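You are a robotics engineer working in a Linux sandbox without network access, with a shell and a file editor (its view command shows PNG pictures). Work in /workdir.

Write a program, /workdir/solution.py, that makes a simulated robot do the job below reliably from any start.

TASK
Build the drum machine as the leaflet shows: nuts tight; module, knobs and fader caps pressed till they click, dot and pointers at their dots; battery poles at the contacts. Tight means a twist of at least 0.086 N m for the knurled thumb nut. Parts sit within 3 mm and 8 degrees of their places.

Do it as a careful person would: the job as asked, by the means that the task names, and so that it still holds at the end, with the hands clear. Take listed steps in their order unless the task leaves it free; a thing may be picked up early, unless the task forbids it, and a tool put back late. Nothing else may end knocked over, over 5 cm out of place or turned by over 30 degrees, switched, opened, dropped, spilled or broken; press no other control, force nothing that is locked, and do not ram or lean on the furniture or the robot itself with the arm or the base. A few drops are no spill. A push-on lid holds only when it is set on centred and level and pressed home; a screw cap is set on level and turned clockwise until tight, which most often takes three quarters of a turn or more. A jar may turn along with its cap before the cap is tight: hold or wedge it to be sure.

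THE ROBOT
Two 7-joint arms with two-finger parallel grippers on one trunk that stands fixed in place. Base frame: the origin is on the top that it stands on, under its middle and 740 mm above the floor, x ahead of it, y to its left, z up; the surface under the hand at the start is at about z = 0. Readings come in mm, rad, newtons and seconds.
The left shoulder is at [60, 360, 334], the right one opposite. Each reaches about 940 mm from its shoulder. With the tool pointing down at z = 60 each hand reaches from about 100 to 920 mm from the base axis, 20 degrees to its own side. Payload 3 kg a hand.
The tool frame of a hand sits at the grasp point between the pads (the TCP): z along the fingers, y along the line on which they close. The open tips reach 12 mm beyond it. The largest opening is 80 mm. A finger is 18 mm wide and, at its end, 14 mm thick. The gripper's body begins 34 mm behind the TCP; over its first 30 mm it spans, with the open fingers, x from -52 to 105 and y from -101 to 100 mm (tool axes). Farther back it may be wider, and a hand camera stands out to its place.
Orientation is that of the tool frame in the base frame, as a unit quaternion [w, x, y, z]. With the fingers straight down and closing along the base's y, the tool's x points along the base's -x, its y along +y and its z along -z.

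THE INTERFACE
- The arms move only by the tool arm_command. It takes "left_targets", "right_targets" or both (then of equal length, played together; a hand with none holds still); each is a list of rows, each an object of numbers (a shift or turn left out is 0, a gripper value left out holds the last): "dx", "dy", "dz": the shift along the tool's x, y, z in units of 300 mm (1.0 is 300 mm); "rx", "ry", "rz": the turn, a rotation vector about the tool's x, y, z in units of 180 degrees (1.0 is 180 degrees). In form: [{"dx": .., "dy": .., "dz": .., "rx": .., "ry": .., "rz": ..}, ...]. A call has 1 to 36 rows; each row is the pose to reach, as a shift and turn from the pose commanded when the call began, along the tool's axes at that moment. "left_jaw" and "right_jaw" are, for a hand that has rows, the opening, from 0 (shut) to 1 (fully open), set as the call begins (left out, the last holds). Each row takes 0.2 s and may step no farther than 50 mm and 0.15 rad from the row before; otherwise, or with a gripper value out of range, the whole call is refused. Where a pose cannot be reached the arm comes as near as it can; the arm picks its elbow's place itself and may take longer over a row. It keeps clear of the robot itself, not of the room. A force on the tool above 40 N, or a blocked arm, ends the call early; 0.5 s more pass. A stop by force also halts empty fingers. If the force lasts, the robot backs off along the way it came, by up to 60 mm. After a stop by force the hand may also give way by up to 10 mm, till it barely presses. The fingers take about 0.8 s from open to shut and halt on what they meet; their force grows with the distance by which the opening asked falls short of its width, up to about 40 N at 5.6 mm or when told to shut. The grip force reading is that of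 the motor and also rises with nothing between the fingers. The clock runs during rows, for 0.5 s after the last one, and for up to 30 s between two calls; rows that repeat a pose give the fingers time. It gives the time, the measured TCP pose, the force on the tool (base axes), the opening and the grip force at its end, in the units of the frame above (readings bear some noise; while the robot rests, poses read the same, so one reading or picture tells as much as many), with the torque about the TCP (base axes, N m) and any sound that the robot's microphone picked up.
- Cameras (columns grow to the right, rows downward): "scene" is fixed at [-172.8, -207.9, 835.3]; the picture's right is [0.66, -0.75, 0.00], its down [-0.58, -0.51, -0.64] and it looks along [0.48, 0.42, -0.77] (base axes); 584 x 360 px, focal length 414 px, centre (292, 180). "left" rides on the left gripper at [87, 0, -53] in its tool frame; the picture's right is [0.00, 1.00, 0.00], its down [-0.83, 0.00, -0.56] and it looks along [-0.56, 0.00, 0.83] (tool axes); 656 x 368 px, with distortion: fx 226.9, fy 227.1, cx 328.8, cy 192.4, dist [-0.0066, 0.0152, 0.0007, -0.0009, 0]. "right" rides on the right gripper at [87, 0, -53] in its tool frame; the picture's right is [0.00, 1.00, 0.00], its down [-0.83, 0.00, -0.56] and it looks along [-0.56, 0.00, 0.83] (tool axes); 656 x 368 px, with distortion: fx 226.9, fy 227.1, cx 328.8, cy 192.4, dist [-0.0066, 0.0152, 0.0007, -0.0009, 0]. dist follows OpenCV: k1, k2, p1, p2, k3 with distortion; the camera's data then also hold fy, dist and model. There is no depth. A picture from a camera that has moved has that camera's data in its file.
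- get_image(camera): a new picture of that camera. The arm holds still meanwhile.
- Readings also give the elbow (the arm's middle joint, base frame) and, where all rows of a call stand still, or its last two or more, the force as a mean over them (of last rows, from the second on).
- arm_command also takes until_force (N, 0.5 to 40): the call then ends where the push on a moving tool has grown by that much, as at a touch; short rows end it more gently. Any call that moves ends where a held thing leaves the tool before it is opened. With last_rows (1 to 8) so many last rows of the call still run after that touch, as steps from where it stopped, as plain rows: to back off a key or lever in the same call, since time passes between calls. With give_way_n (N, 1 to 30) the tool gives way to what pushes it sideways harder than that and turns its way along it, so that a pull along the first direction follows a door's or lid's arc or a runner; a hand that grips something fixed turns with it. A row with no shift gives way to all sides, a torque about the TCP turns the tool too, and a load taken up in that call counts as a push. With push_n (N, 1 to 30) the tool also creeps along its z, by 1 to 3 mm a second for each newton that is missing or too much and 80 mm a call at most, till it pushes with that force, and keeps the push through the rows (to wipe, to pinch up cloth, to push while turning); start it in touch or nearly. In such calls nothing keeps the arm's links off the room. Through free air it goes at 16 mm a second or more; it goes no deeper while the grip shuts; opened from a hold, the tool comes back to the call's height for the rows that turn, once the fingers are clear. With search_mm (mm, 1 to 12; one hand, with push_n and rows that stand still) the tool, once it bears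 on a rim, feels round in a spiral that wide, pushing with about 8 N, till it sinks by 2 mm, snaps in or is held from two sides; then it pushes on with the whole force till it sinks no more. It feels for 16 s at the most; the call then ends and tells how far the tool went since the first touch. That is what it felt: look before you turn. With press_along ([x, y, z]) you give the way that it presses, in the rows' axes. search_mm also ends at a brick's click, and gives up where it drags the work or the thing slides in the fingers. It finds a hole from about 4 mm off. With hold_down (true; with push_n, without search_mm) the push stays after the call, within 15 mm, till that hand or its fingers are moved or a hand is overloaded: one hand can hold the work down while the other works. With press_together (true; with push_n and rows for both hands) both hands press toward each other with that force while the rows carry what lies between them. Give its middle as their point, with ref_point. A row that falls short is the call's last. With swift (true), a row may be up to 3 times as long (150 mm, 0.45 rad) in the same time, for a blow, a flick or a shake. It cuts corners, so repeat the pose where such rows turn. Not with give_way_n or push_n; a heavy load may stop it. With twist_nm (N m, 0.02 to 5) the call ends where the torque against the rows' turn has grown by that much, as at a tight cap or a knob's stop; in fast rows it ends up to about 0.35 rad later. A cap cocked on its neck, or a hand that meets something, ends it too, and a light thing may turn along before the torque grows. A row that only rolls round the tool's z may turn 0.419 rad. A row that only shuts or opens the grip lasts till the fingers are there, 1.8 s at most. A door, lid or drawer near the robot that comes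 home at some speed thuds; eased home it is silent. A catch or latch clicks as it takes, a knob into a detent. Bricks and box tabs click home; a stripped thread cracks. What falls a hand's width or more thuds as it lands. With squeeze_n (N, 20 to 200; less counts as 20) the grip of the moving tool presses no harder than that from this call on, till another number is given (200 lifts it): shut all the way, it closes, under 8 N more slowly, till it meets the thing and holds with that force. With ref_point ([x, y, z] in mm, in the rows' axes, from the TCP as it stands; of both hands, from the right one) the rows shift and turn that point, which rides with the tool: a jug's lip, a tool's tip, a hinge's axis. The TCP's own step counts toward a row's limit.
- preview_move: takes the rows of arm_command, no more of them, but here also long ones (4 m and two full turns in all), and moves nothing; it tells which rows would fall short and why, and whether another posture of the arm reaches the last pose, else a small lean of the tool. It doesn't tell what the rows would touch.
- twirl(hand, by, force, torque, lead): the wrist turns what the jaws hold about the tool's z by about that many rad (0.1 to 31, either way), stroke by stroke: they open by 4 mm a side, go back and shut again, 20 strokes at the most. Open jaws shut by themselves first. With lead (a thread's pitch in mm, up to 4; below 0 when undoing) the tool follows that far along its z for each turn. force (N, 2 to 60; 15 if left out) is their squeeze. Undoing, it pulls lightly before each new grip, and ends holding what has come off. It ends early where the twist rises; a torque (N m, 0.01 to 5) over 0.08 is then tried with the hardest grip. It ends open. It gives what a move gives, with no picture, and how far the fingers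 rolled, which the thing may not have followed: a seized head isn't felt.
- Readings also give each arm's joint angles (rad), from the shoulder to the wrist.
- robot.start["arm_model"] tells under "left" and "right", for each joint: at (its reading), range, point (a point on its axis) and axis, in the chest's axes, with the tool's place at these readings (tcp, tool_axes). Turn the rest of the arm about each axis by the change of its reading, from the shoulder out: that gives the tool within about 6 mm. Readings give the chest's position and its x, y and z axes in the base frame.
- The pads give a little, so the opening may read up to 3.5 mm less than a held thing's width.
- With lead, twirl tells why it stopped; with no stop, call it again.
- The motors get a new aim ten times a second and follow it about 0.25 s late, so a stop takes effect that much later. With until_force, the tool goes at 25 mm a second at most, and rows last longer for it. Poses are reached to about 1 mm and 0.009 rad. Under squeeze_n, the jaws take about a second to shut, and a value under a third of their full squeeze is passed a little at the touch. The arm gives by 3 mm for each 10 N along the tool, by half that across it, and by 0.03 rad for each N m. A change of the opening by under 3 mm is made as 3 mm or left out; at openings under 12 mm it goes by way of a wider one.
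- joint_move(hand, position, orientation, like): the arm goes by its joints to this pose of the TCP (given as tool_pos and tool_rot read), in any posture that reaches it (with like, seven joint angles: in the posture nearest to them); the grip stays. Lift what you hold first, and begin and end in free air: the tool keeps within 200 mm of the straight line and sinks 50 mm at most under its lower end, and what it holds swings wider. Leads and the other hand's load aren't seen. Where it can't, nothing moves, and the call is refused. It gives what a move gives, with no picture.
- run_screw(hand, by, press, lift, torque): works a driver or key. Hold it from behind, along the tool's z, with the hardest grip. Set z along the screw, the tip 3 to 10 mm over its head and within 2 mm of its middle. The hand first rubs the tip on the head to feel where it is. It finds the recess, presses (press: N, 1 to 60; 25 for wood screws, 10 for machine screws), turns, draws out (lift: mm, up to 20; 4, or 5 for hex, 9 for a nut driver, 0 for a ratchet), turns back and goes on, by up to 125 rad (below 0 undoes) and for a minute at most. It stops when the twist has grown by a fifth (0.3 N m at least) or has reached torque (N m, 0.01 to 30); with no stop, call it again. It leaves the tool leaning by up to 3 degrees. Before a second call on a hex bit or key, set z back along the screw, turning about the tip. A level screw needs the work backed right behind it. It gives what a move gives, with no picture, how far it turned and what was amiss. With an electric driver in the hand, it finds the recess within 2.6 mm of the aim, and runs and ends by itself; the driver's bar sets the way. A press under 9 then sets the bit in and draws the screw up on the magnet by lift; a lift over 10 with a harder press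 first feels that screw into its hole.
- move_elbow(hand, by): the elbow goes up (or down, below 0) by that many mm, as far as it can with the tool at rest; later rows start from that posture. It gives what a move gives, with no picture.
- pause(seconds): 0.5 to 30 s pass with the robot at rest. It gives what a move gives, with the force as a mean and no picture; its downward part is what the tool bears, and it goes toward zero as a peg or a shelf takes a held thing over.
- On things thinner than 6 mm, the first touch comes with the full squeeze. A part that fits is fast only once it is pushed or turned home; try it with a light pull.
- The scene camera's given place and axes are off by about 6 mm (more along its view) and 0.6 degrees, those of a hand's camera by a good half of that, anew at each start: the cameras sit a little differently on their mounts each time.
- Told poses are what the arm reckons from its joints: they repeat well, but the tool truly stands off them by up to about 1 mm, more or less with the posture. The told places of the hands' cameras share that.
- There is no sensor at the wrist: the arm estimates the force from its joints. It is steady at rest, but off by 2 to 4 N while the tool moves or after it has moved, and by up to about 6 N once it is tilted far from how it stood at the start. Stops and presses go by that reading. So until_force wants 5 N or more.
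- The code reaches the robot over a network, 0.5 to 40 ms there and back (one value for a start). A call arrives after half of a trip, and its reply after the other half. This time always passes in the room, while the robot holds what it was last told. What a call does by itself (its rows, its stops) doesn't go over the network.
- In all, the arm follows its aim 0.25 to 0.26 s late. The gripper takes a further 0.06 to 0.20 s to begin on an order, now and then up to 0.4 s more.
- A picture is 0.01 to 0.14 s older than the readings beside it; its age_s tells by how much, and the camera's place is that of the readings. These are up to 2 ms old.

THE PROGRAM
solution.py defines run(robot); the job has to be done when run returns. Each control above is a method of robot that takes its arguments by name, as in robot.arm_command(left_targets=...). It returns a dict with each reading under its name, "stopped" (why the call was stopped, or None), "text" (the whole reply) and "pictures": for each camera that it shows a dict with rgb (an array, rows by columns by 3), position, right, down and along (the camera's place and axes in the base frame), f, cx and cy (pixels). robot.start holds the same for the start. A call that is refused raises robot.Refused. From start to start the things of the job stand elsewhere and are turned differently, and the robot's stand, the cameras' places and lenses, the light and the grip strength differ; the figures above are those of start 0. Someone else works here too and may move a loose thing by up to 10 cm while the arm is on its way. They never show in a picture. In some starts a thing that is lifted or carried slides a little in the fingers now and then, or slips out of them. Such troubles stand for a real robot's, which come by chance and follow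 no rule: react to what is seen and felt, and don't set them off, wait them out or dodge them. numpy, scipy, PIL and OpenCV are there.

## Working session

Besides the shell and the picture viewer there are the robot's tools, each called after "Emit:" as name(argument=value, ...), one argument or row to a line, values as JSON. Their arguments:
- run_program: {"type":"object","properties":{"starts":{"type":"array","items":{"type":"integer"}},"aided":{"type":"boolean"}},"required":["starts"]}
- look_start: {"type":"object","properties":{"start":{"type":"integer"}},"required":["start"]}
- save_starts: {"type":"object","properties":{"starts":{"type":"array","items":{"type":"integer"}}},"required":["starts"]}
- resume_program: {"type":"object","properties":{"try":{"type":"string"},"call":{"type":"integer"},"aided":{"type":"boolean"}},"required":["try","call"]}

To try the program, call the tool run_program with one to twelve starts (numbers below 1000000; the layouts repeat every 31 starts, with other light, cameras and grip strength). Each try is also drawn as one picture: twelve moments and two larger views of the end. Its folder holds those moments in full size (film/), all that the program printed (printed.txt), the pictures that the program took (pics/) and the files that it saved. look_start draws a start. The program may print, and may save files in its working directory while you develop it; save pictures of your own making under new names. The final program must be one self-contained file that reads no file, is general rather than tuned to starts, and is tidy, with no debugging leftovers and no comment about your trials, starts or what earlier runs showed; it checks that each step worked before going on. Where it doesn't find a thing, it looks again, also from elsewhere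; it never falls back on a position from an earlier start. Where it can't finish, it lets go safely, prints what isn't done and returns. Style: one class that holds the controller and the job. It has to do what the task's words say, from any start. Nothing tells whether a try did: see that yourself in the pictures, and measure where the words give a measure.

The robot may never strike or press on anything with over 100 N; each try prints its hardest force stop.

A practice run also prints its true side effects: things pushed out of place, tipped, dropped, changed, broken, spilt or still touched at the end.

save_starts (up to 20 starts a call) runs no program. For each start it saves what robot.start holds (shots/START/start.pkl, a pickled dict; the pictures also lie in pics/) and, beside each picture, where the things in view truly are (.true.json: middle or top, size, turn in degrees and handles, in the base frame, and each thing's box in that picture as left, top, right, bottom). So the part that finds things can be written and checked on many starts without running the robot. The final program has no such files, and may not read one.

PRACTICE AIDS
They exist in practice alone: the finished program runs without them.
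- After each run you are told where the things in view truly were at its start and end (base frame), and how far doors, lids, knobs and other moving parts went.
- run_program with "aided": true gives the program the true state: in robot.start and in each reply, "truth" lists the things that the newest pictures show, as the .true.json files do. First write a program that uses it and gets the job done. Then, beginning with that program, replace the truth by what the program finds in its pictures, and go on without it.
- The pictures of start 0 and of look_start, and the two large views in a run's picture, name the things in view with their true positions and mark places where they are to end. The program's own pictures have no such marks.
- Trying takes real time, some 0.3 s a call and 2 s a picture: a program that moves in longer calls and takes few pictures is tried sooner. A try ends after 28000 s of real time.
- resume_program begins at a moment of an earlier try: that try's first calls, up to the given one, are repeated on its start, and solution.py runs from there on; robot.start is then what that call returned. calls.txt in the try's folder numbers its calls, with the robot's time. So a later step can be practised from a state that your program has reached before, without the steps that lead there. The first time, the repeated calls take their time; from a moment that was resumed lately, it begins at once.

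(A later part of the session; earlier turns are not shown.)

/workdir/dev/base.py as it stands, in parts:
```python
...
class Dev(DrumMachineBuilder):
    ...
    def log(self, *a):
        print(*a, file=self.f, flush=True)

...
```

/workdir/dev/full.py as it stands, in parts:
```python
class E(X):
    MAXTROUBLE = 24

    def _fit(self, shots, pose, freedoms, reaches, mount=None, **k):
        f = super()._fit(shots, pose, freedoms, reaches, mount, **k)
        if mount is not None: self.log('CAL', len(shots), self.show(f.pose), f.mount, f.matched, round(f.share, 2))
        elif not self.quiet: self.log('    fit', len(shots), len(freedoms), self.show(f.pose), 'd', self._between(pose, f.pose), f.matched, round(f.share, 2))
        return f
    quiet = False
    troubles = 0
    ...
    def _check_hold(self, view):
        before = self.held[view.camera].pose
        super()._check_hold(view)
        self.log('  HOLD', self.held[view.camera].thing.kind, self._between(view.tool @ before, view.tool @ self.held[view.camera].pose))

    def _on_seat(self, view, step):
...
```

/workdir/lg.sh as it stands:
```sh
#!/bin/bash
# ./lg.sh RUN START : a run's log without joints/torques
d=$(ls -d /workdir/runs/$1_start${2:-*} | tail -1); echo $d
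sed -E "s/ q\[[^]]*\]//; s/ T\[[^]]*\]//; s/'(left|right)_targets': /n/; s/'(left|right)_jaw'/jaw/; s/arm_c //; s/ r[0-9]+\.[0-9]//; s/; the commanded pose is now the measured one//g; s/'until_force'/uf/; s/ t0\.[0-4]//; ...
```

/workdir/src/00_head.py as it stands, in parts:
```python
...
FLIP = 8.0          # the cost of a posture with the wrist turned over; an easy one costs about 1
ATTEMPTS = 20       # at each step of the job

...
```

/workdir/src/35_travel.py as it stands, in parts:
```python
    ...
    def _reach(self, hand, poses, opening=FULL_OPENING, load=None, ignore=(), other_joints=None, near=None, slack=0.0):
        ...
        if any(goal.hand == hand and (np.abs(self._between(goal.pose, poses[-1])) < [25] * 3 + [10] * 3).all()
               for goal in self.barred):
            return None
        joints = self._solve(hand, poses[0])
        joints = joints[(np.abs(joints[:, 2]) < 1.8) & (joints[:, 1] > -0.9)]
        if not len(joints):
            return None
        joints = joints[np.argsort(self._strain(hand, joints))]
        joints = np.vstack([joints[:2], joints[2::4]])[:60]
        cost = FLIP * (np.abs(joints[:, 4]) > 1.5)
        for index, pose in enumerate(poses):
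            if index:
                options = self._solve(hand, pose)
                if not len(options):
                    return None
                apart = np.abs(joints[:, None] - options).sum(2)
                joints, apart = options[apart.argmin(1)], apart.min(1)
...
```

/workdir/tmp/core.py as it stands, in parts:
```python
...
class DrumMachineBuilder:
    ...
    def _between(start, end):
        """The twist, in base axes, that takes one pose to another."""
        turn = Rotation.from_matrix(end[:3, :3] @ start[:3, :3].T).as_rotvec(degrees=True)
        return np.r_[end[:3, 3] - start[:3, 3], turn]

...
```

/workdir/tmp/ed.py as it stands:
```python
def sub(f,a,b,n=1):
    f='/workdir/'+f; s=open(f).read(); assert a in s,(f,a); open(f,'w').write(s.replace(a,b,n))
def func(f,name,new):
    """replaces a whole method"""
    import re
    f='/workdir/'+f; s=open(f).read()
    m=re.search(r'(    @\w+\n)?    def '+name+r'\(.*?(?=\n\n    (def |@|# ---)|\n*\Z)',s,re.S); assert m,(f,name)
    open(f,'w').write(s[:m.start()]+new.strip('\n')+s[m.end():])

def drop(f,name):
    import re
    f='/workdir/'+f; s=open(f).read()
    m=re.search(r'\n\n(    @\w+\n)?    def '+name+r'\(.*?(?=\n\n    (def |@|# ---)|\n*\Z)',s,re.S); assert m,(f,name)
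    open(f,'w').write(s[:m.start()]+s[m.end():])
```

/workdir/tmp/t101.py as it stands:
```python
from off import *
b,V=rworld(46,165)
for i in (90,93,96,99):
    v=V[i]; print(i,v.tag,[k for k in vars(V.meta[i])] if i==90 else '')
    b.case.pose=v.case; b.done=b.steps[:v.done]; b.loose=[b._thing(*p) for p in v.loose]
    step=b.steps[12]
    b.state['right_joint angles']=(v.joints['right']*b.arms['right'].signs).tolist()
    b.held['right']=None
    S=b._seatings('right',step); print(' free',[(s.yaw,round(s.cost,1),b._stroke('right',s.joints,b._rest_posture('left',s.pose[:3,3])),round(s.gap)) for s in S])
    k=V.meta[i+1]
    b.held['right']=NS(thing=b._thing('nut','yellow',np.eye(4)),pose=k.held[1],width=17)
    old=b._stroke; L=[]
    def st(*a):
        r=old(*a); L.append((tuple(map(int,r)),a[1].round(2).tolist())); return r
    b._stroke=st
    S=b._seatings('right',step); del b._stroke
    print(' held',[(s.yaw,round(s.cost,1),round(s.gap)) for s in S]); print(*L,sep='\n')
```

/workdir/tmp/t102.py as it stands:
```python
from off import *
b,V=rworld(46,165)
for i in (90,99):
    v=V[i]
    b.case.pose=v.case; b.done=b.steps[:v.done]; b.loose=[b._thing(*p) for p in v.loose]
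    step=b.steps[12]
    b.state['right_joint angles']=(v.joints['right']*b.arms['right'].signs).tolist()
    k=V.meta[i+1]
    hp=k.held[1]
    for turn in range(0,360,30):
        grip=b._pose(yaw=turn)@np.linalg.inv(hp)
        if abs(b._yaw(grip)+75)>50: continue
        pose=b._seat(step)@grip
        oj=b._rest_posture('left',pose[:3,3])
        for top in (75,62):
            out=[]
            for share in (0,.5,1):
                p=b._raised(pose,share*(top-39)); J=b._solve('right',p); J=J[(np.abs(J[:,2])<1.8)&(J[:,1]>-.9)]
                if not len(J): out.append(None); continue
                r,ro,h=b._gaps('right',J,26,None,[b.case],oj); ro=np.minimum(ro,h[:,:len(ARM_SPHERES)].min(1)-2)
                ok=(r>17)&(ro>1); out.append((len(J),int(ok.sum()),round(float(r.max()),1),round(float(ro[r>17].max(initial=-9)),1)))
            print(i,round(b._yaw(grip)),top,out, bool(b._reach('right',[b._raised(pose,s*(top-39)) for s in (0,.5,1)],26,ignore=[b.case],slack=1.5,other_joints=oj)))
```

```bash
cd /workdir/tmp && python3 - <<'E'
from ed import *
sub('src/35_travel.py','joints = np.vstack([joints[:2], joints[2::4]])[:60]','joints = np.vstack([joints[:2], joints[2::min(1 + len(joints) // 60, 4)]])[:60]')
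E
cd .. && ./build.sh dev/xlib.py dev/full.py && cd tmp && python3 t102.py | awk '{print $1,$2,$3,$NF}' && python3 t101.py | grep -v '^(('; cat all.sh
```

```text
2477 solution.py
90 -120 75 True
90 -120 62 True
90 -90 75 True
90 -90 62 True
90 -60 75 True
90 -60 62 True
90 -30 75 True
90 -30 62 True
99 -120 75 True
99 -120 62 True
99 -90 75 True
99 -90 62 True
99 -60 75 True
99 -60 62 True
99 -30 75 True
99 -30 62 True
90 grasp nut ['camera', 'centre', 'axes', 'focal', 'middle', 'dist', 'tool', 'width', 'tag', 'truth', 'mount', 'case', 'joints', 'tools', 'index', 'done', 'placed', 'held', 'loose']
 free [(-90, np.float64(9.1), (np.int64(55), np.int64(45)), 29), (-60, np.float64(9.0), (np.int64(25), np.int64(75)), 30), (-30, np.float64(10.9), (np.int64(0), np.int64(110)), 21)]
 held [(-90, np.float64(9.2), 30), (-60, np.float64(9.3), 28), (-30, np.float64(11.1), 19)]
93 grasp nut 
 free [(-90, np.float64(9.1), (np.int64(55), np.int64(45)), 29), (-60, np.float64(9.0), (np.int64(25), np.int64(75)), 30), (-30, np.float64(10.9), (np.int64(0), np.int64(110)), 21)]
 held [(-90, np.float64(9.1), 28), (-60, np.float64(9.3), 28), (-30, np.float64(11.1), 18)]
96 grasp nut 
 free [(-90, np.float64(9.1), (np.int64(55), np.int64(45)), 29), (-60, np.float64(9.0), (np.int64(25), np.int64(75)), 30), (-30, np.float64(10.9), (np.int64(0), np.int64(110)), 21)]
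 held [(-90, np.float64(9.2), 28), (-60, np.float64(9.2), 28), (-30, np.float64(11.1), 19)]
99 grasp nut 
 free [(-90, np.float64(9.1), (np.int64(55), np.int64(45)), 29), (-60, np.float64(9.0), (np.int64(25), np.int64(75)), 30), (-30, np.float64(10.9), (np.int64(0), np.int64(110)), 21)]
 held [(-90, np.float64(9.5), 30), (-60, np.float64(9.5), 30), (-30, np.float64(11.3), 19)]
#!/bin/bash
cd /workdir/tmp; export OPENBLAS_NUM_THREADS=1
a=(); b=(); k=0; for s in "$@"; do if ((k++ % 2)); then b+=($s); else a+=($s); fi; done
(python3 t24.py 0 ${a[@]} > o1.txt 2>&1 & python3 t24.py 0 ${b[@]} > o2.txt 2>&1; wait)
cat o1.txt o2.txt | sed 's/np.int64//g; s/ t0.0//g; s/  */ /g; s/\.[0-9]* /. /g; s/ -\?0\. \?\]/]/g; s/\. / /g' | cut -c1-230
```

```bash
cd /workdir
time tmp/all.sh $(seq 0 30) 2>&1 | cut -c1-200 | head -90
```

```text
 0 battery orange RELAY left [470 350.] y132 grip [ 2 0 23.05] y-90 w58 c3.4/3 -> [440 0.] y132 [l1] [l1] [l2] [r2] [l1] [r1] right cost 2 pick [440.] q5 -0.0->-0.0
 0 pad blue RELAY right [477 -61.] y24 grip [ 2 0 17.49] y0 t15 w42 c2.4/2 -> [500 -40.] y24 [r1 tilt15] [r1 tilt15] [r1 tilt14] [r1r] right cost 1 pick [500 -40.] q5 0.0->0.0
 0 plate cream RELAY left [208 561.] y-28 grip [-0 31 19.09] y90 t15 w68 c2.5/3 -> [220 20.] y-28 [r2] [l1 tilt15] [r1] [l2 tilt15] [l2 tilt17] [r2] [l1] [r1r] right cost 2 pick [234 45.] q5 0.0->-0.0
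 0 nut yellow RELAY left [ 180 -123.] y-0 grip [-3 -0 17.59] y-165 t15 w29 c3.4/4 -> [260 20.] y-0 [r2] [l2] [l1 tilt16] [l2] [r2] [l1] [r2r] right cost 11 pick [260 20.] q5 0.0->-1 stroke ((25), (75)
0 lrrrrrrrrlrrrrrrrrr case [320 280.] y-90 cpu 24
 2 module purple RELAY left [437 533.] y84 grip [-0 0 19.3] y-90 w52 c2.1/2 -> [260 60.] y84 [l2] [l1] [l2] [r2] [l1] [r1] right cost 3 pick [260 60.] q5 -0.1->-0.0
 2 plate cream RELAY left [170 624.] y90 grip [ 2 29 19.09] y-0 t15 w30 c2.5/3 -> [220 40.] y90 [r2] [l1 tilt14] [r1] [l4] [l4] [r2] [l1] [r1r] right cost 3 pick [191 40.] q5 -0.0->-0.0
 2 nut yellow RELAY right [503 125.] y-0 grip [-2 0 17.74] y-0 t12 w29 c3.4/3 -> [480 140.] y-0 [r1] [l1] [r1] [r2] [l2] [l1] left cost 3 pick [480 140.] q5 0.0->0 stroke ((0), (260))
 2 nut yellow RELAY right [595 22.] y-0 grip [ 1 -3 17.28] y105 t20 w29 c3.7/4 -> [540 0.] y-0 [r2] [r1 tilt20] [r1 tilt19] [l1] [r2r] right cost 10 pick [540.] q5 -0.0->-1 stroke ((55), (45))
 2 knob teal RELAY left [269 -90.] y-0 grip [-1 3 19.68] y-75 t20 w30 c3.4/4 -> [240 -60.] y-0 [r2] [l2] [l1 tilt20] [l1 tilt20] [l1] left cost 1 pick [240 -60.] q5 -0.0->-0.0
2 rrrrrrrrrlrrrrrrlrr case [319 285.] y-90 cpu 37
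 4 battery orange RELAY left [439 4.] y78 grip [ 2 0 20.55] y90 w58 c1.9/2 -> [440 -20.] y78 [l1] [l1] [l1] [l1] left cost 1 pick [440 -20.] q5 0.0->0.0
 4 pad red [r1] [l1] [l2] left cost 5 pick [ 264 -169.] q5 0.0->1.2
 4 pad blue RELAY left [ 212 -262.] y84 grip [ 2 0 17.49] y0 t15 w42 c2.4/3 -> [ 240 -100.] y84 [r1] [l1r tilt14] BACK left 54>150 [r1] [l1 tilt15] [l2 tilt17] [r2] [l1] [r1] right cost 3 pick [ 240 -
 4 pad yellow RELAY left [ 332 -275.] y18 grip [-0 4 20.08] y-90 t20 w42 c2.9/3 -> [ 460 -100.] y18 [r2] [l2] [r1] [l1 tilt20] [l2] [r2] [r1] right cost 2 pick [ 460 -100.] q5 -0.0->0.0
4 llllllrrrrrlllllllr case [269 87.] y-171 cpu 19
 6 battery orange RELAY left [563 399.] y138 grip [ 2 -0 17.55] y-90 w58 c1.6/2 -> [460 20.] y138 [r2] [l2] [l2] [l2] [r2] [l1] [r1] right cost 2 pick [460 20.] q5 0.0->-0.0
 6 pad red RELAY left [ 324 -261.] y54 grip [ 1 1 17 ] y-135 t12 w53 c3.4/3 -> [ 460 -200.] y54 [r1] [l1] [l1] [l1] [r1] [l1] left cost 1 pick [ 460 -200.] q5 0.0->0.0
 6 pad blue RELAY right [ 176 -300.] y18 grip [ 6 6 16.83] y45 t48 w53 c9.2/12 -> [ 400 -260.] y18 [l2] [r2] [r1 tilt48] [r1 tilt48] [l1] [r1] right cost 1 pick [ 400 -260.] q5 0.0->0.0
 6 plate cream RELAY left [359 446.] y147 grip [ 0 27 19 ] y90 t12 w68 c2.4/3 -> [400 320.] y147 [l1] [l1] [l2] [r2] [l1] [r1] right cost 2 pick [385 295.] q5 0.0->-0.0
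6 rrllllrlrrrrlrrrrrr case [230 91.] y4 cpu 27
 8 pad red RELAY right [ 451 -111.] y54 grip [ 1 -1 17.49] y-45 t15 w53 c3.6/3 -> [460 40.] y54 [r1 tilt14] [r1 tilt15] [r1 tilt15] [r1] right cost 1 pick [460 40.] q5 0.0->0.0
 8 pad red RELAY right [ 156 -498.] y60 grip [-12 12 20.18] y180 t48 w64 c9.9/12 -> [ 300 -320.] y90 [r2] [r2r tilt48] [r2 tilt47] [l2] [r1] [l1] left cost 2 pick [ 300 -320.] q5 -0.0->-0.0
 8 pad blue RELAY left [ 201 -311.] y42 grip [ 4 0 20.08] y180 t20 w42 c3.8/5 -> [ 280 -320.] y42 [r1] [l1 tilt20] [r1] [l1 tilt20] [l1 tilt20] [r1] [l1] left cost 1 pick [ 280 -320.] q5 -0.0->0.0
 8 nut yellow RELAY left [ 350 -447.] y-0 grip [-1 3 17.28] y-75 t20 w29 c3.7/4 -> [ 380 -360.] y-0 [r1] [l1 tilt20] [r1] [l1 tilt20] [l1 tilt20] [r1] [l1] left cost 2 pick [ 380 -360.] q5 -0.0->0 str
 8 knob teal RELAY right [ 419 -462.] y-0 grip [-1 5 17 ] y-75 w30 c2.9/3 -> [ 400 -320.] y-0 [l2] [r2] [r1] [r1] [r1] right cost 1 pick [ 400 -320.] q5 0.0->0.0
8 lllrrlllrrllllllrrr case [314 -88.] y-90 cpu 28
 10 module purple RELAY left [417 488.] y108 grip [-0 0 19.3] y-90 w52 c2.1/2 -> [420 80.] y108 [l2] [l1] [l2] [r2] [l1] [r1] right cost 3 pick [420 80.] q5 -0.0->-0.3
 10 battery orange RELAY left [530 603.] y144 grip [ 2 0 17.55] y-90 w58 c1.6/2 -> [440 20.] y144 [r2] [l1] [l2] [l2] [r2] [l1] [r1] right cost 2 pick [440 20.] q5 0.0->-0.0
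 10 pad red RELAY left [489 320.] y60 grip [-0 6 23.3] y-90 w42 c3.2/3 -> [440 120.] y60 [r2] [l2] [l1] [l2] [r2] [r1] right cost 1 pick [440 120.] q5 -0.0->-0.0
 10 pad yellow RELAY right [159 187.] y18 grip [ 0 0 17.8] y135 w53 c2.8/3 -> [220 80.] y18 BACK right 33>132 [l1] [r1] [r1] [r1] [l1] [r1] right cost 0 pick [220 80.] q5 -0.0->0.0
 10 plate cream RELAY left [239 567.] y141 grip [ 0 25 18.86] y90 t20 w68 c2.8/3 -> [200 60.] y141 [r2] [l1 tilt20] [l2r tilt20] [l3r] [r2] [l1] [r1r] right cost 3 pick [182 37.] q5 0.1->-0.0
 10 nut yellow RELAY right [453 -86.] y-0 grip [ 3 3 16.69] y-135 t27 w29 c5.8/6 -> [480 -60.] y-0 [r1 tilt27] [r1 tilt27] [r1 tilt27] [l1] [r2r] right cost 12 pick [480 -60.] q5 -0.2->-1 stroke ((25)
10 rrrrrrrrrlrrrrrrrrr case [320 285.] y-90 cpu 36
 12 module purple RELAY left [478 481.] y84 grip [ 0 0 19.3] y-90 w52 c2.1/2 -> [340 60.] y84 [l2] [l1] [l2] [r2] [l1] [r1] right cost 3 pick [340 60.] q5 -0.0->-0.3
 12 battery orange RELAY left [398 447.] y84 grip [ 2 0 17.55] y180 w38 c1.6/2 -> [380 60.] y84 [r2] [l2] [l1] [l2] [r2] [l1] [r2] right cost 3 pick [380 60.] q5 0.0->-0.2
 12 pad blue RELAY left [365 -80.] y6 grip [ 0 9 18.02] y-90 t20 w42 c3.3/4 -> [260 -40.] y6 [r2r] [l2] [r1] [l1 tilt21] [l2] [r2] [l1] [r1] right cost 2 pick [260 -40.] q5 -0.0->-0.0
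 12 pad red RELAY right [172 255.] y30 grip [-2 -8 21.52] y87 t15 w46 c8.0/9 -> [360 40.] y30 [l1] [r1r tilt15] [r1r tilt15] [r1 tilt15] [l1] [r1] right cost 0 pick [360 40.] q5 -0.0->-0.0
 12 pad blue RELAY left [ 79 -18.] y60 grip [ -0 -12 20.18] y-90 t48 w42 c6.9/7 -> [180 0.] y30 [r2] [l2] [l1 tilt48] [l2] [r2] [l1] [r1r] right cost 3 pick [180.] q5 0.0->0.0
 12 pad yellow RELAY left [112 -94.] y84 grip [ 0 0 17.8] y180 w42 c1.6/2 -> [220 0.] y84 [r2r] [l2] [r1] [l1] [l2] [r2] [l1] [r1] right cost 2 pick [220.] q5 0.0->0.0
 12 plate cream RELAY left [242 543.] y-5 grip [-0 31 19.09] y90 t15 w68 c2.5/3 -> [340 520.] y-5 [r2] [l1 tilt15] [l1 tilt15] [l1 tilt14] [l3] left cost 4 pick [343 549.] q5 -0.0->1.2
 12 nut yellow [l1] [r1] [l1] [r2r] right cost 10 pick [185 77.] q5 -0.0->-1 stroke ((25), (75))
 12 knob black RELAY left [496 109.] y-0 grip [-1 0 17 ] y-15 t12 w30 c2.6/3 -> [500 20.] y-0 [r3r] [l2] [l1] [l1] [l1] left cost 1 pick [500 20.] q5 -0.0->-0.0
 12 knob black RELAY left [324 122.] y-0 grip [ 0 -1 17 ] y105 t12 w30 c2.6/3 -> [320 100.] y-0 [l1] [l1] [l1] [l1] left cost 1 pick [320 100.] q5 0.0->0.0
 12 cap orange RELAY right [391 130.] y60 grip [-1 -0 15 ] y30 t12 w32 c3.8/4 -> [400 80.] y60 BACK right 50>120 [l1] [r1] [r1] [r1] [r1] right cost 0 pick [400 80.] q5 0.0->0.0
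12 rrrrrrrrllrrrllllrr case [322 280.] y-89 cpu 52
 14 plate cream RELAY left [360 488.] y67 grip [ 1 29 19 ] y180 t12 w30 c2.4/3 -> [400 460.] y67 [l1] [l1] [l1] [l1] left cost 1 pick [373 471.] q5 -0.0->-0.0
 14 nut yellow RELAY left [ 510 -290.] y-0 grip [ 0 4 17.28] y-90 t20 w29 c3.7/4 -> [ 520 -260.] y-0 [r1] [l1 tilt20] [l1 tilt20] [l2] [r2] [l1] [r2] right cost 3 pick [ 520 -260.] q5 0.0->-0 stroke (
14 rrrllrrlllllrrrrrrr case [316 106.] y-90 cpu 19
 16 battery orange RELAY left [479 78.] y60 grip [ 2 6 20.55] y-90 w58 c4.8/5 -> [460 120.] y60 [l1] [l1] [l1] [l1] left cost 1 pick [460 120.] q5 -0.0->-0.0
 16 pad blue RELAY left [ 198 -328.] y48 grip [10 0 20.37] y-180 t20 w42 c4.0/5 -> [ 320 -280.] y48 [r1] [l1 tilt19] [l1 tilt20] [l1 tilt20] [r1] [l1] left cost 1 pick [ 320 -280.] q5 0.0->-0.0
 16 nut yellow LEEWAY TROUBLE no relay [array([ 183.53, -398.57])]
 16 knob teal RELAY left [ 411 -381.] y-0 grip [ 0 2 16.86] y-105 t20 w30 c4.1/4 -> [ 460 -300.] y-0 [r1] [l1 tilt20] [l1 tilt20] [l1 tilt20] [r1] [l1] left cost 1 pick [ 460 -300.] q5 0.0->0.0
16 llrrllllrlll!llllll case [313 -26.] y-81 cpu 21
 18 module purple RELAY right [442 129.] y120 grip [-0 0 22.3] y-105 w54 c4.5/5 -> [420 320.] y120 [l1] [r2] [l1] [r1] [r1] [l1] [r1] right cost 2 pick [420 320.] q5 0.0->-0.3
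 18 pad red RELAY left [ 59 -122.] y60 grip [-0 0 17.8] y180 w42 c1.6/2 -> [400 260.] y60 [r2] [l2] [l1] [l2] [r2] [l1] [r1] right cost 2 pick [400 260.] q5 -0.0->0.0
 18 pad blue [r2] [l2] [r1] [l2] left cost 5 pick [ 339 -240.] q5 -0.0->1.2
 18 plate cream RELAY right [268 400.] y92 grip [-0 26 18.86] y75 t20 w70 c3.5/4 -> [360 340.] y92 [l2] [r2] [l1] [r1 tilt19] [r1 tilt19] [l1] [r1] right cost 2 pick [331 339.] q5 -0.3->0.0
 18 nut yellow RELAY left [ 83 -65.] y-0 grip [-0 0 16.79] y-0 t30 w29 c4.9/5 -> [ 240 -140.] y-0 [r1] [l1 tilt29] [r1] [l1 tilt30] [l2] [r4] [l1] [r2 tilt31] right cost 16 pick [ 240 -140.] q5 -2.8->
 18 cap orange RELAY right [ 515 -172.] y174 grip [ 0 4 18.28] y-90 t20 w32 c3.3/4 -> [ 520 -200.] y174 [r2 tilt20] [r1 tilt20] [r1 tilt20] [l1] [r2] right cost 0 pick [ 520 -200.] q5 0.0->-0.0
18 rlrrrrllrlllrrrrlrr case [270 84.] y-90 cpu 27
 20 module purple RELAY left [555 283.] y174 grip [ 0 0 19.3] y90 w52 c2.1/2 -> [520 280.] y174 [l2] [l1] [l1] [l1] left cost 0 pick [520 280.] q5 -0.0->0.0
 20 nut yellow RELAY left [ 195 -358.] y-0 grip [ 1 1 16.48] y45 t48 w29 c8.5/11 -> [ 320 -200.] y-0 [r1] [l1 tilt48] [r1] [l1 tilt48] [l1 tilt47] [l1] left cost 1 pick [ 320 -200.] q5 -0.0->0 stroke 
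 20 knob teal [l2] [r2] [r2] right cost 6 pick [ 458 -362.] q5 1.2->-0.0
 20 knob teal RELAY left [ 328 -353.] y-0 grip [ 0 0 17.4] y-75 w30 c2.0/2 -> [ 420 -260.] y-0 [r2] [l2] [r1] [l1] [l1] [r1] [l1] left cost 1 pick [ 420 -260.] q5 -0.0->0.0
20 llllllrrrrrlllrrlll case [276 20.] y-177 cpu 17
 22 pad blue [r2] [l2] [l2] left cost 6 pick [ 275 -234.] q5 -0.0->1.2
 22 pad yellow RELAY left [127 -66.] y-0 grip [ 0 0 17.8] y-0 w42 c1.6/2 -> [ 440 -140.] y-0 [r1] [l2] [r1] [l1] [l2] [r2] [r1] right cost 1 pick [ 440 -140.] q5 0.0->-0.0
 22 pad blue RELAY left [ 120 -222.] y42 grip [ 4 0 20.08] y180 t20 w42 c2.9/4 -> [ 320 -140.] y42 [r2] [l2] [r1] [l1 tilt20] [l2] [r2] [l1] [r1] right cost 2 pick [ 320 -140.] q5 0.0->-0.0
 22 pad yellow RELAY left [ 422 -279.] y36 grip [ 2 2 17.26] y-135 t20 w53 c3.8/4 -> [ 440 -160.] y36 [r2] [l2] [r1] [l1 tilt20] [l2] [r2] [r1] right cost 2 pick [ 440 -160.] q5 0.0->-0.0
 22 nut yellow [r1] [l1] [l2] left cost 6 pick [ 224 -225.] q5 0.0->1 stroke ((15), (240))
22 lrlrrrrrllrlllllllr case [271 127.] y-156 cpu 29
 24 module purple RELAY left [454 330.] y72 grip [ 0 -2 18.99] y-90 t15 w52 c2.7/3 -> [460 60.] y72 [l2] [l1 tilt15] [l2] [r2] [l1] [r1] right cost 2 pick [460 60.] q5 0.0->0.0
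 24 battery orange RELAY left [490 612.] y132 grip [ 2 0 17.55] y-90 w58 c1.6/2 -> [460 100.] y132 [r2] [l1] [l2] [l2] [r2] [l1] [r1] right cost 2 pick [460 100.] q5 0.0->0.0
 24 pad red [l1] [r1] [l1] [r2r] right cost 7 pick [284 121.] q5 0.0->-1.1
 24 pad blue BACK right 28>112 [l1] [r2] [l1] [r2r] right cost 10 pick [489 203.] q5 -0.0->-0.7
 24 pad red RELAY left [109 -57.] y60 grip [-2 -2 17.26] y45 t20 w53 c3.8/4 -> [200 40.] y60 [r2r] [l2 tilt19] [l1 tilt19] [l2 tilt19] [r2] [l1] [r1r] right cost 4 pick [200 40.] q5 0.0->-0.0
 24 plate cream [r2r] [l2] [l3] left cost 14 pick [234 639.] q5 -0.0->2.6
 24 nut yellow RELAY left [256 -83.] y-0 grip [ 0 2 17.74] y-90 t12 w29 c3.4/3 -> [240 -40.] y-0 [l1] [l1] [l2] [r2] [l1] [r1r] right cost 11 pick [240 -40.] q5 -0.0->-0 stroke ((20), (50))
 24 nut yellow RELAY right [353 -70.] y-0 grip [ 1 3 17.28] y-105 t20 w29 c3.7/4 -> [220 -60.] y-0 [r1r tilt19] [l1] [r1 tilt20] [r1 tilt20] [l1] [r1] right cost 2 pick [220 -60.] q5 0.0->0 stroke ((7
 24 nut yellow RELAY right [432 -90.] y-0 grip [ 2 4 16.69] y-120 t27 w29 c5.4/5 -> [420 -60.] y-0 [r1 tilt26] [r1 tilt26] [r2] [l2] [l2 tilt31] left cost 26 pick [420 -60.] q5 -0.0->2 stroke ((150), 
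 24 cap orange [r2] [l2] [l2 tilt31] left cost 12 pick [398 83.] q5 -0.0->2.6
24 rrrrrrrrllrrlrrrrlr case [295 320.] y-110 cpu 41
 26 module purple RELAY left [577 362.] y30 grip [ 0 1 19 ] y-90 t12 w52 c2.5/3 -> [540 440.] y30 [l2] [l1] [l1] [l1] left cost 1 pick [540 440.] q5 0.0->0.0
 26 pad blue [l2] [r4] [l1] [r2] right cost 7 pick [99 87.] q5 -1.3->-0.0
 26 pad red RELAY left [ 107 -158.] y54 grip [-0 0 17.8] y180 w42 c1.6/2 -> [ 320 -180.] y54 [r2] [l2] [r1] [l1] [l2] [r2] [l1] [r1] right cost 3 pick [ 320 -180.] q5 0.0->-0.0
 26 pad blue LEEWAY RELAY left [ 169 -300.] y78 grip [18 0 18 ] y180 t27 w42 c8.4/12 -> [ 360 -200.] y78 [r2] [l2r] BACK left 40>143 [r1] [l1 tilt27] [l1 tilt26] [l1] left cost 2 pick [ 360 -200.] q5 
 26 cap orange RELAY right [ 497 -111.] y54 grip [-8 0 17.49] y0 t12 w25 c3.6/4 -> [ 460 -120.] y54 [r1] [r1] [r1] [r1] right cost 0 pick [ 460 -120.] q5 -0.0->0.0
26 llrrrrllrrrrrrrrrrr case [308 101.] y-84 cpu 25
 28 module purple RELAY right [467 117.] y114 grip [-0 0 19.3] y-90 w52 c2.1/2 -> [400 280.] y114 [l1] [r2] [l1] [r1] [r1] [l1] [r1] right cost 1 pick [400 280.] q5 -0.0->0.0
real	7m43.070s
user	13m31.586s
sys	0m41.579s
```

```bash
cd /workdir/tmp && cat o1.txt o2.txt | grep -i 'TROUBLE\|LEEWAY\|Error' | cut -c1-150; cat o1.txt o2.txt | grep -E '^[0-9]+ [lr!]+ case' | awk '{printf "%s:%s ", $1, $NF}'; cd ..; ./lg.sh 046 171 | awk '/^STEP 12 /{f=1} /^STEP 13 /{f=0} f' | grep -v '^ fit' | tail -62 | head -36 | cut -c1-170
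```

```text
   16 nut yellow  LEEWAY TROUBLE no relay [array([ 183.53, -398.57])]
   26 pad blue  LEEWAY RELAY left [ 169.89 -300.63   -0.  ] y78.00 t0.0 grip [18.41  0.   18.5 ] y180.00 t27.0 w42 c8.4/12.5 -> [ 360. -200.    0.] y7
   28 pad blue  LEEWAY RELAY left [  52.01 -248.73   -0.  ] y66.00 t0.0 grip [18.41  0.   18.5 ] y-180.00 t27.0 w42 c8.3/12.6 -> [ 400. -100.    0.] y
0:24 2:37 4:19 6:27 8:28 10:36 12:52 14:19 16:21 18:27 20:17 22:29 24:41 26:25 28:30 30:21 1:25 3:22 5:19 7:25 9:44 11:26 13:21 15:23 17:34 19:29 21:27 23:20 25:23 27:24 29:31  #647 l {uf: 12, n4, jaw: 51.1} -> [184.6 -409.8 21.4] y-165.0 t20.0 F[-3.6, -0.8, 1.3] w50.9 g0.1 t1169 
 #648 l {'squeeze_n': 200, n1, jaw: 0.0} -> [184.6 -409.8 21.5] y-165.0 t20.0 F[-3.6, -1.1, 1.2] w16.3 g40.8 t1170 
 #649 pic 109 left grasp nut
 HELD [-1.09 0.2 21.26] y-165.0 t20.0
 #650 l {n2} -> [209.3 -403.4 96.5] y-165.0 t20.0 F[-5.2, -1.0, 0.3] w16.3 g41.3 t1171 
RELAY left nut
 #651 l {n3} -> [278.9 -403.1 141.1] y-165.0 t20.0 F[-5.4, -1.2, 0.0] w16.3 g41.3 t1172 
 #652 joint r {} -> [291.9 -755.6 701.1] y-54.6 t6.7 F[-0.7, -1.2, -0.3] w25.8 g0.0 t1174 
 #653 joint l {} -> [423.8 -233.1 96.1] y-165.1 t20.1 F[-4.4, -3.5, 0.0] w16.3 g41.3 t1177 
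 #654 l {n1} -> [423.8 -233.2 96. ] y-165.2 t20.1 F[-4.3, -2.9, -0.5] w16.3 g40.3 t1177 
 #655 pic 110 left setdown
 #656 l {uf: 12, n2} -> [405.6 -237.9 41.5] y-165.2 t20.1 F[-2.6, -0.5, 1.3] w16.3 g41.2 t1180 
 #657 l {uf: 8, n10} -> [399.2 -239.8 21.6] y-165.1 t20.0 F[-4.3, -0.4, 4.6] w16.3 g41.7 t1183 
 #658 l {n1, jaw: 24.3} -> [399.1 -239.6 20.4] y-165.1 t20.0 F[-4.3, -0.6, 2.2] w24.3 g0.1 t1184 
 #659 l {n5} -> [423.7 -232.9 96.3] y-165.1 t20.1 F[-4.4, -2.9, 0.0] w24.3 g0.0 t1186 
 HOVER left [400.3 -240.01 0. ] y-0.1 grip [0. 0. 15.] y-30.0 t0.0 w 29 cost 0.3
 #660 joint l {} -> [400.7 -239.6 89.5] y-29.9 F[-3.6, -1.0, 1.1] w24.3 g0.0 t1191 
 #661 l {n1} -> [400.7 -239.8 89.8] y-30.0 F[-3.7, -0.8, 0.7] w24.3 g0.0 t1191 
 #662 pic 111 left hover nut
 #663 l {uf: 12, n4, jaw: 29.4} -> [400. -239.8 14.7] y-30.0 F[-2.6, 1.6, 2.8] w29.4 g0.1 t1195 
 #664 l {'squeeze_n': 200, n1, jaw: 0.0} -> [400. -239.8 14.6] y-30.0 F[-2.7, 1.5, 2.8] w16.3 g40.8 t1196 
 #665 pic 112 left grasp nut
 HELD [0.18 0.36 14.63] y-29.9
 #666 l {n2} -> [399.8 -238.5 89.7] y-30.0 F[-2.3, -1.7, -1.6] w16.3 g40.8 t1197 
 #667 joint r {} -> [329.3 -795.9 663.7] y-54.6 t5.8 F[-2.9, -0.2, 1.5] w25.8 g0.0 t1199 
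 #668 joint l {} -> [226.6 55.1 89.4] y7.8 F[-2.3, -2.2, 1.8] w16.3 g41.2 t1202 
 #669 l {n1} -> [226.6 54.8 89.5] y7.8 F[-1.6, -1.7, 1.8] w16.3 g41.2 t1203 
 #670 pic 113 left seat nut
 HOLD nut [-0.02 0.11 -0.1 -0. -0. 0. ]
 #671 l {uf: 12, n3} -> [227.9 55.3 66. ] y7.8 F[-5.0, -0.5, 0.8] w16.3 g40.7 t1205 
 ALIGNED [0.1 -0.18 -0.18 -0.08 -0.06 0.05]
 #672 l {uf: 9, n5} -> [227.7 55.6 58.1] y7.8 F[-4.5, -1.4, 2.2] w16.3 g41.1 t1206 STOP stopped in row 5 (left hand): TOUCH 
 INSERTED nut foot-rest -0.2 off [-0.3 0.48 4.28 0.08 0.06 -0.05]
 #673 l {n1, jaw: 26.4} -> [227.8 55.6 58.1] y7.8 F[-4.1, -1.6, 2.3] w26.4 g0.1 t1207 
 #674 l {n1} -> [227.9 55.4 56.4] y7.8 F[-3.5, -2.1, 3.0] w26.4 g0.1 t1208 
 #675 l {'squeeze_n': 20, n13, jaw: 0.0} -> [227.5 55.6 56. ] y122.4 F[-5.6, 1.2, 1.6] w16.8 g19.4 t1212 
```

```bash
cd /workdir && sed -i 's/^ATTEMPTS = 20 /ATTEMPTS = 30 /' src/00_head.py && sed -i 's/MAXTROUBLE = 24/MAXTROUBLE = 36/' dev/full.py && python3 - <<'E'
import sys; sys.path.insert(0,'tmp')
from ed import *
sub('dev/full.py','''        super()._check_hold(view)
        self.log('  HOLD', self.held[view.camera].thing.kind, self._between(view.tool @ before, view.tool @ self.held[view.camera].pose))
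''','''        r = super()._check_hold(view)
        self.log('  HOLD', self.held[view.camera].thing.kind, self._between(view.tool @ before, view.tool @ self.held[view.camera].pose), r)
        return r
''')
E
./build.sh dev/xlib.py dev/full.py; df -h /workdir | tail -1
```

```text
2478 solution.py
/dev/vda        252G   11G   71G  13% /
```

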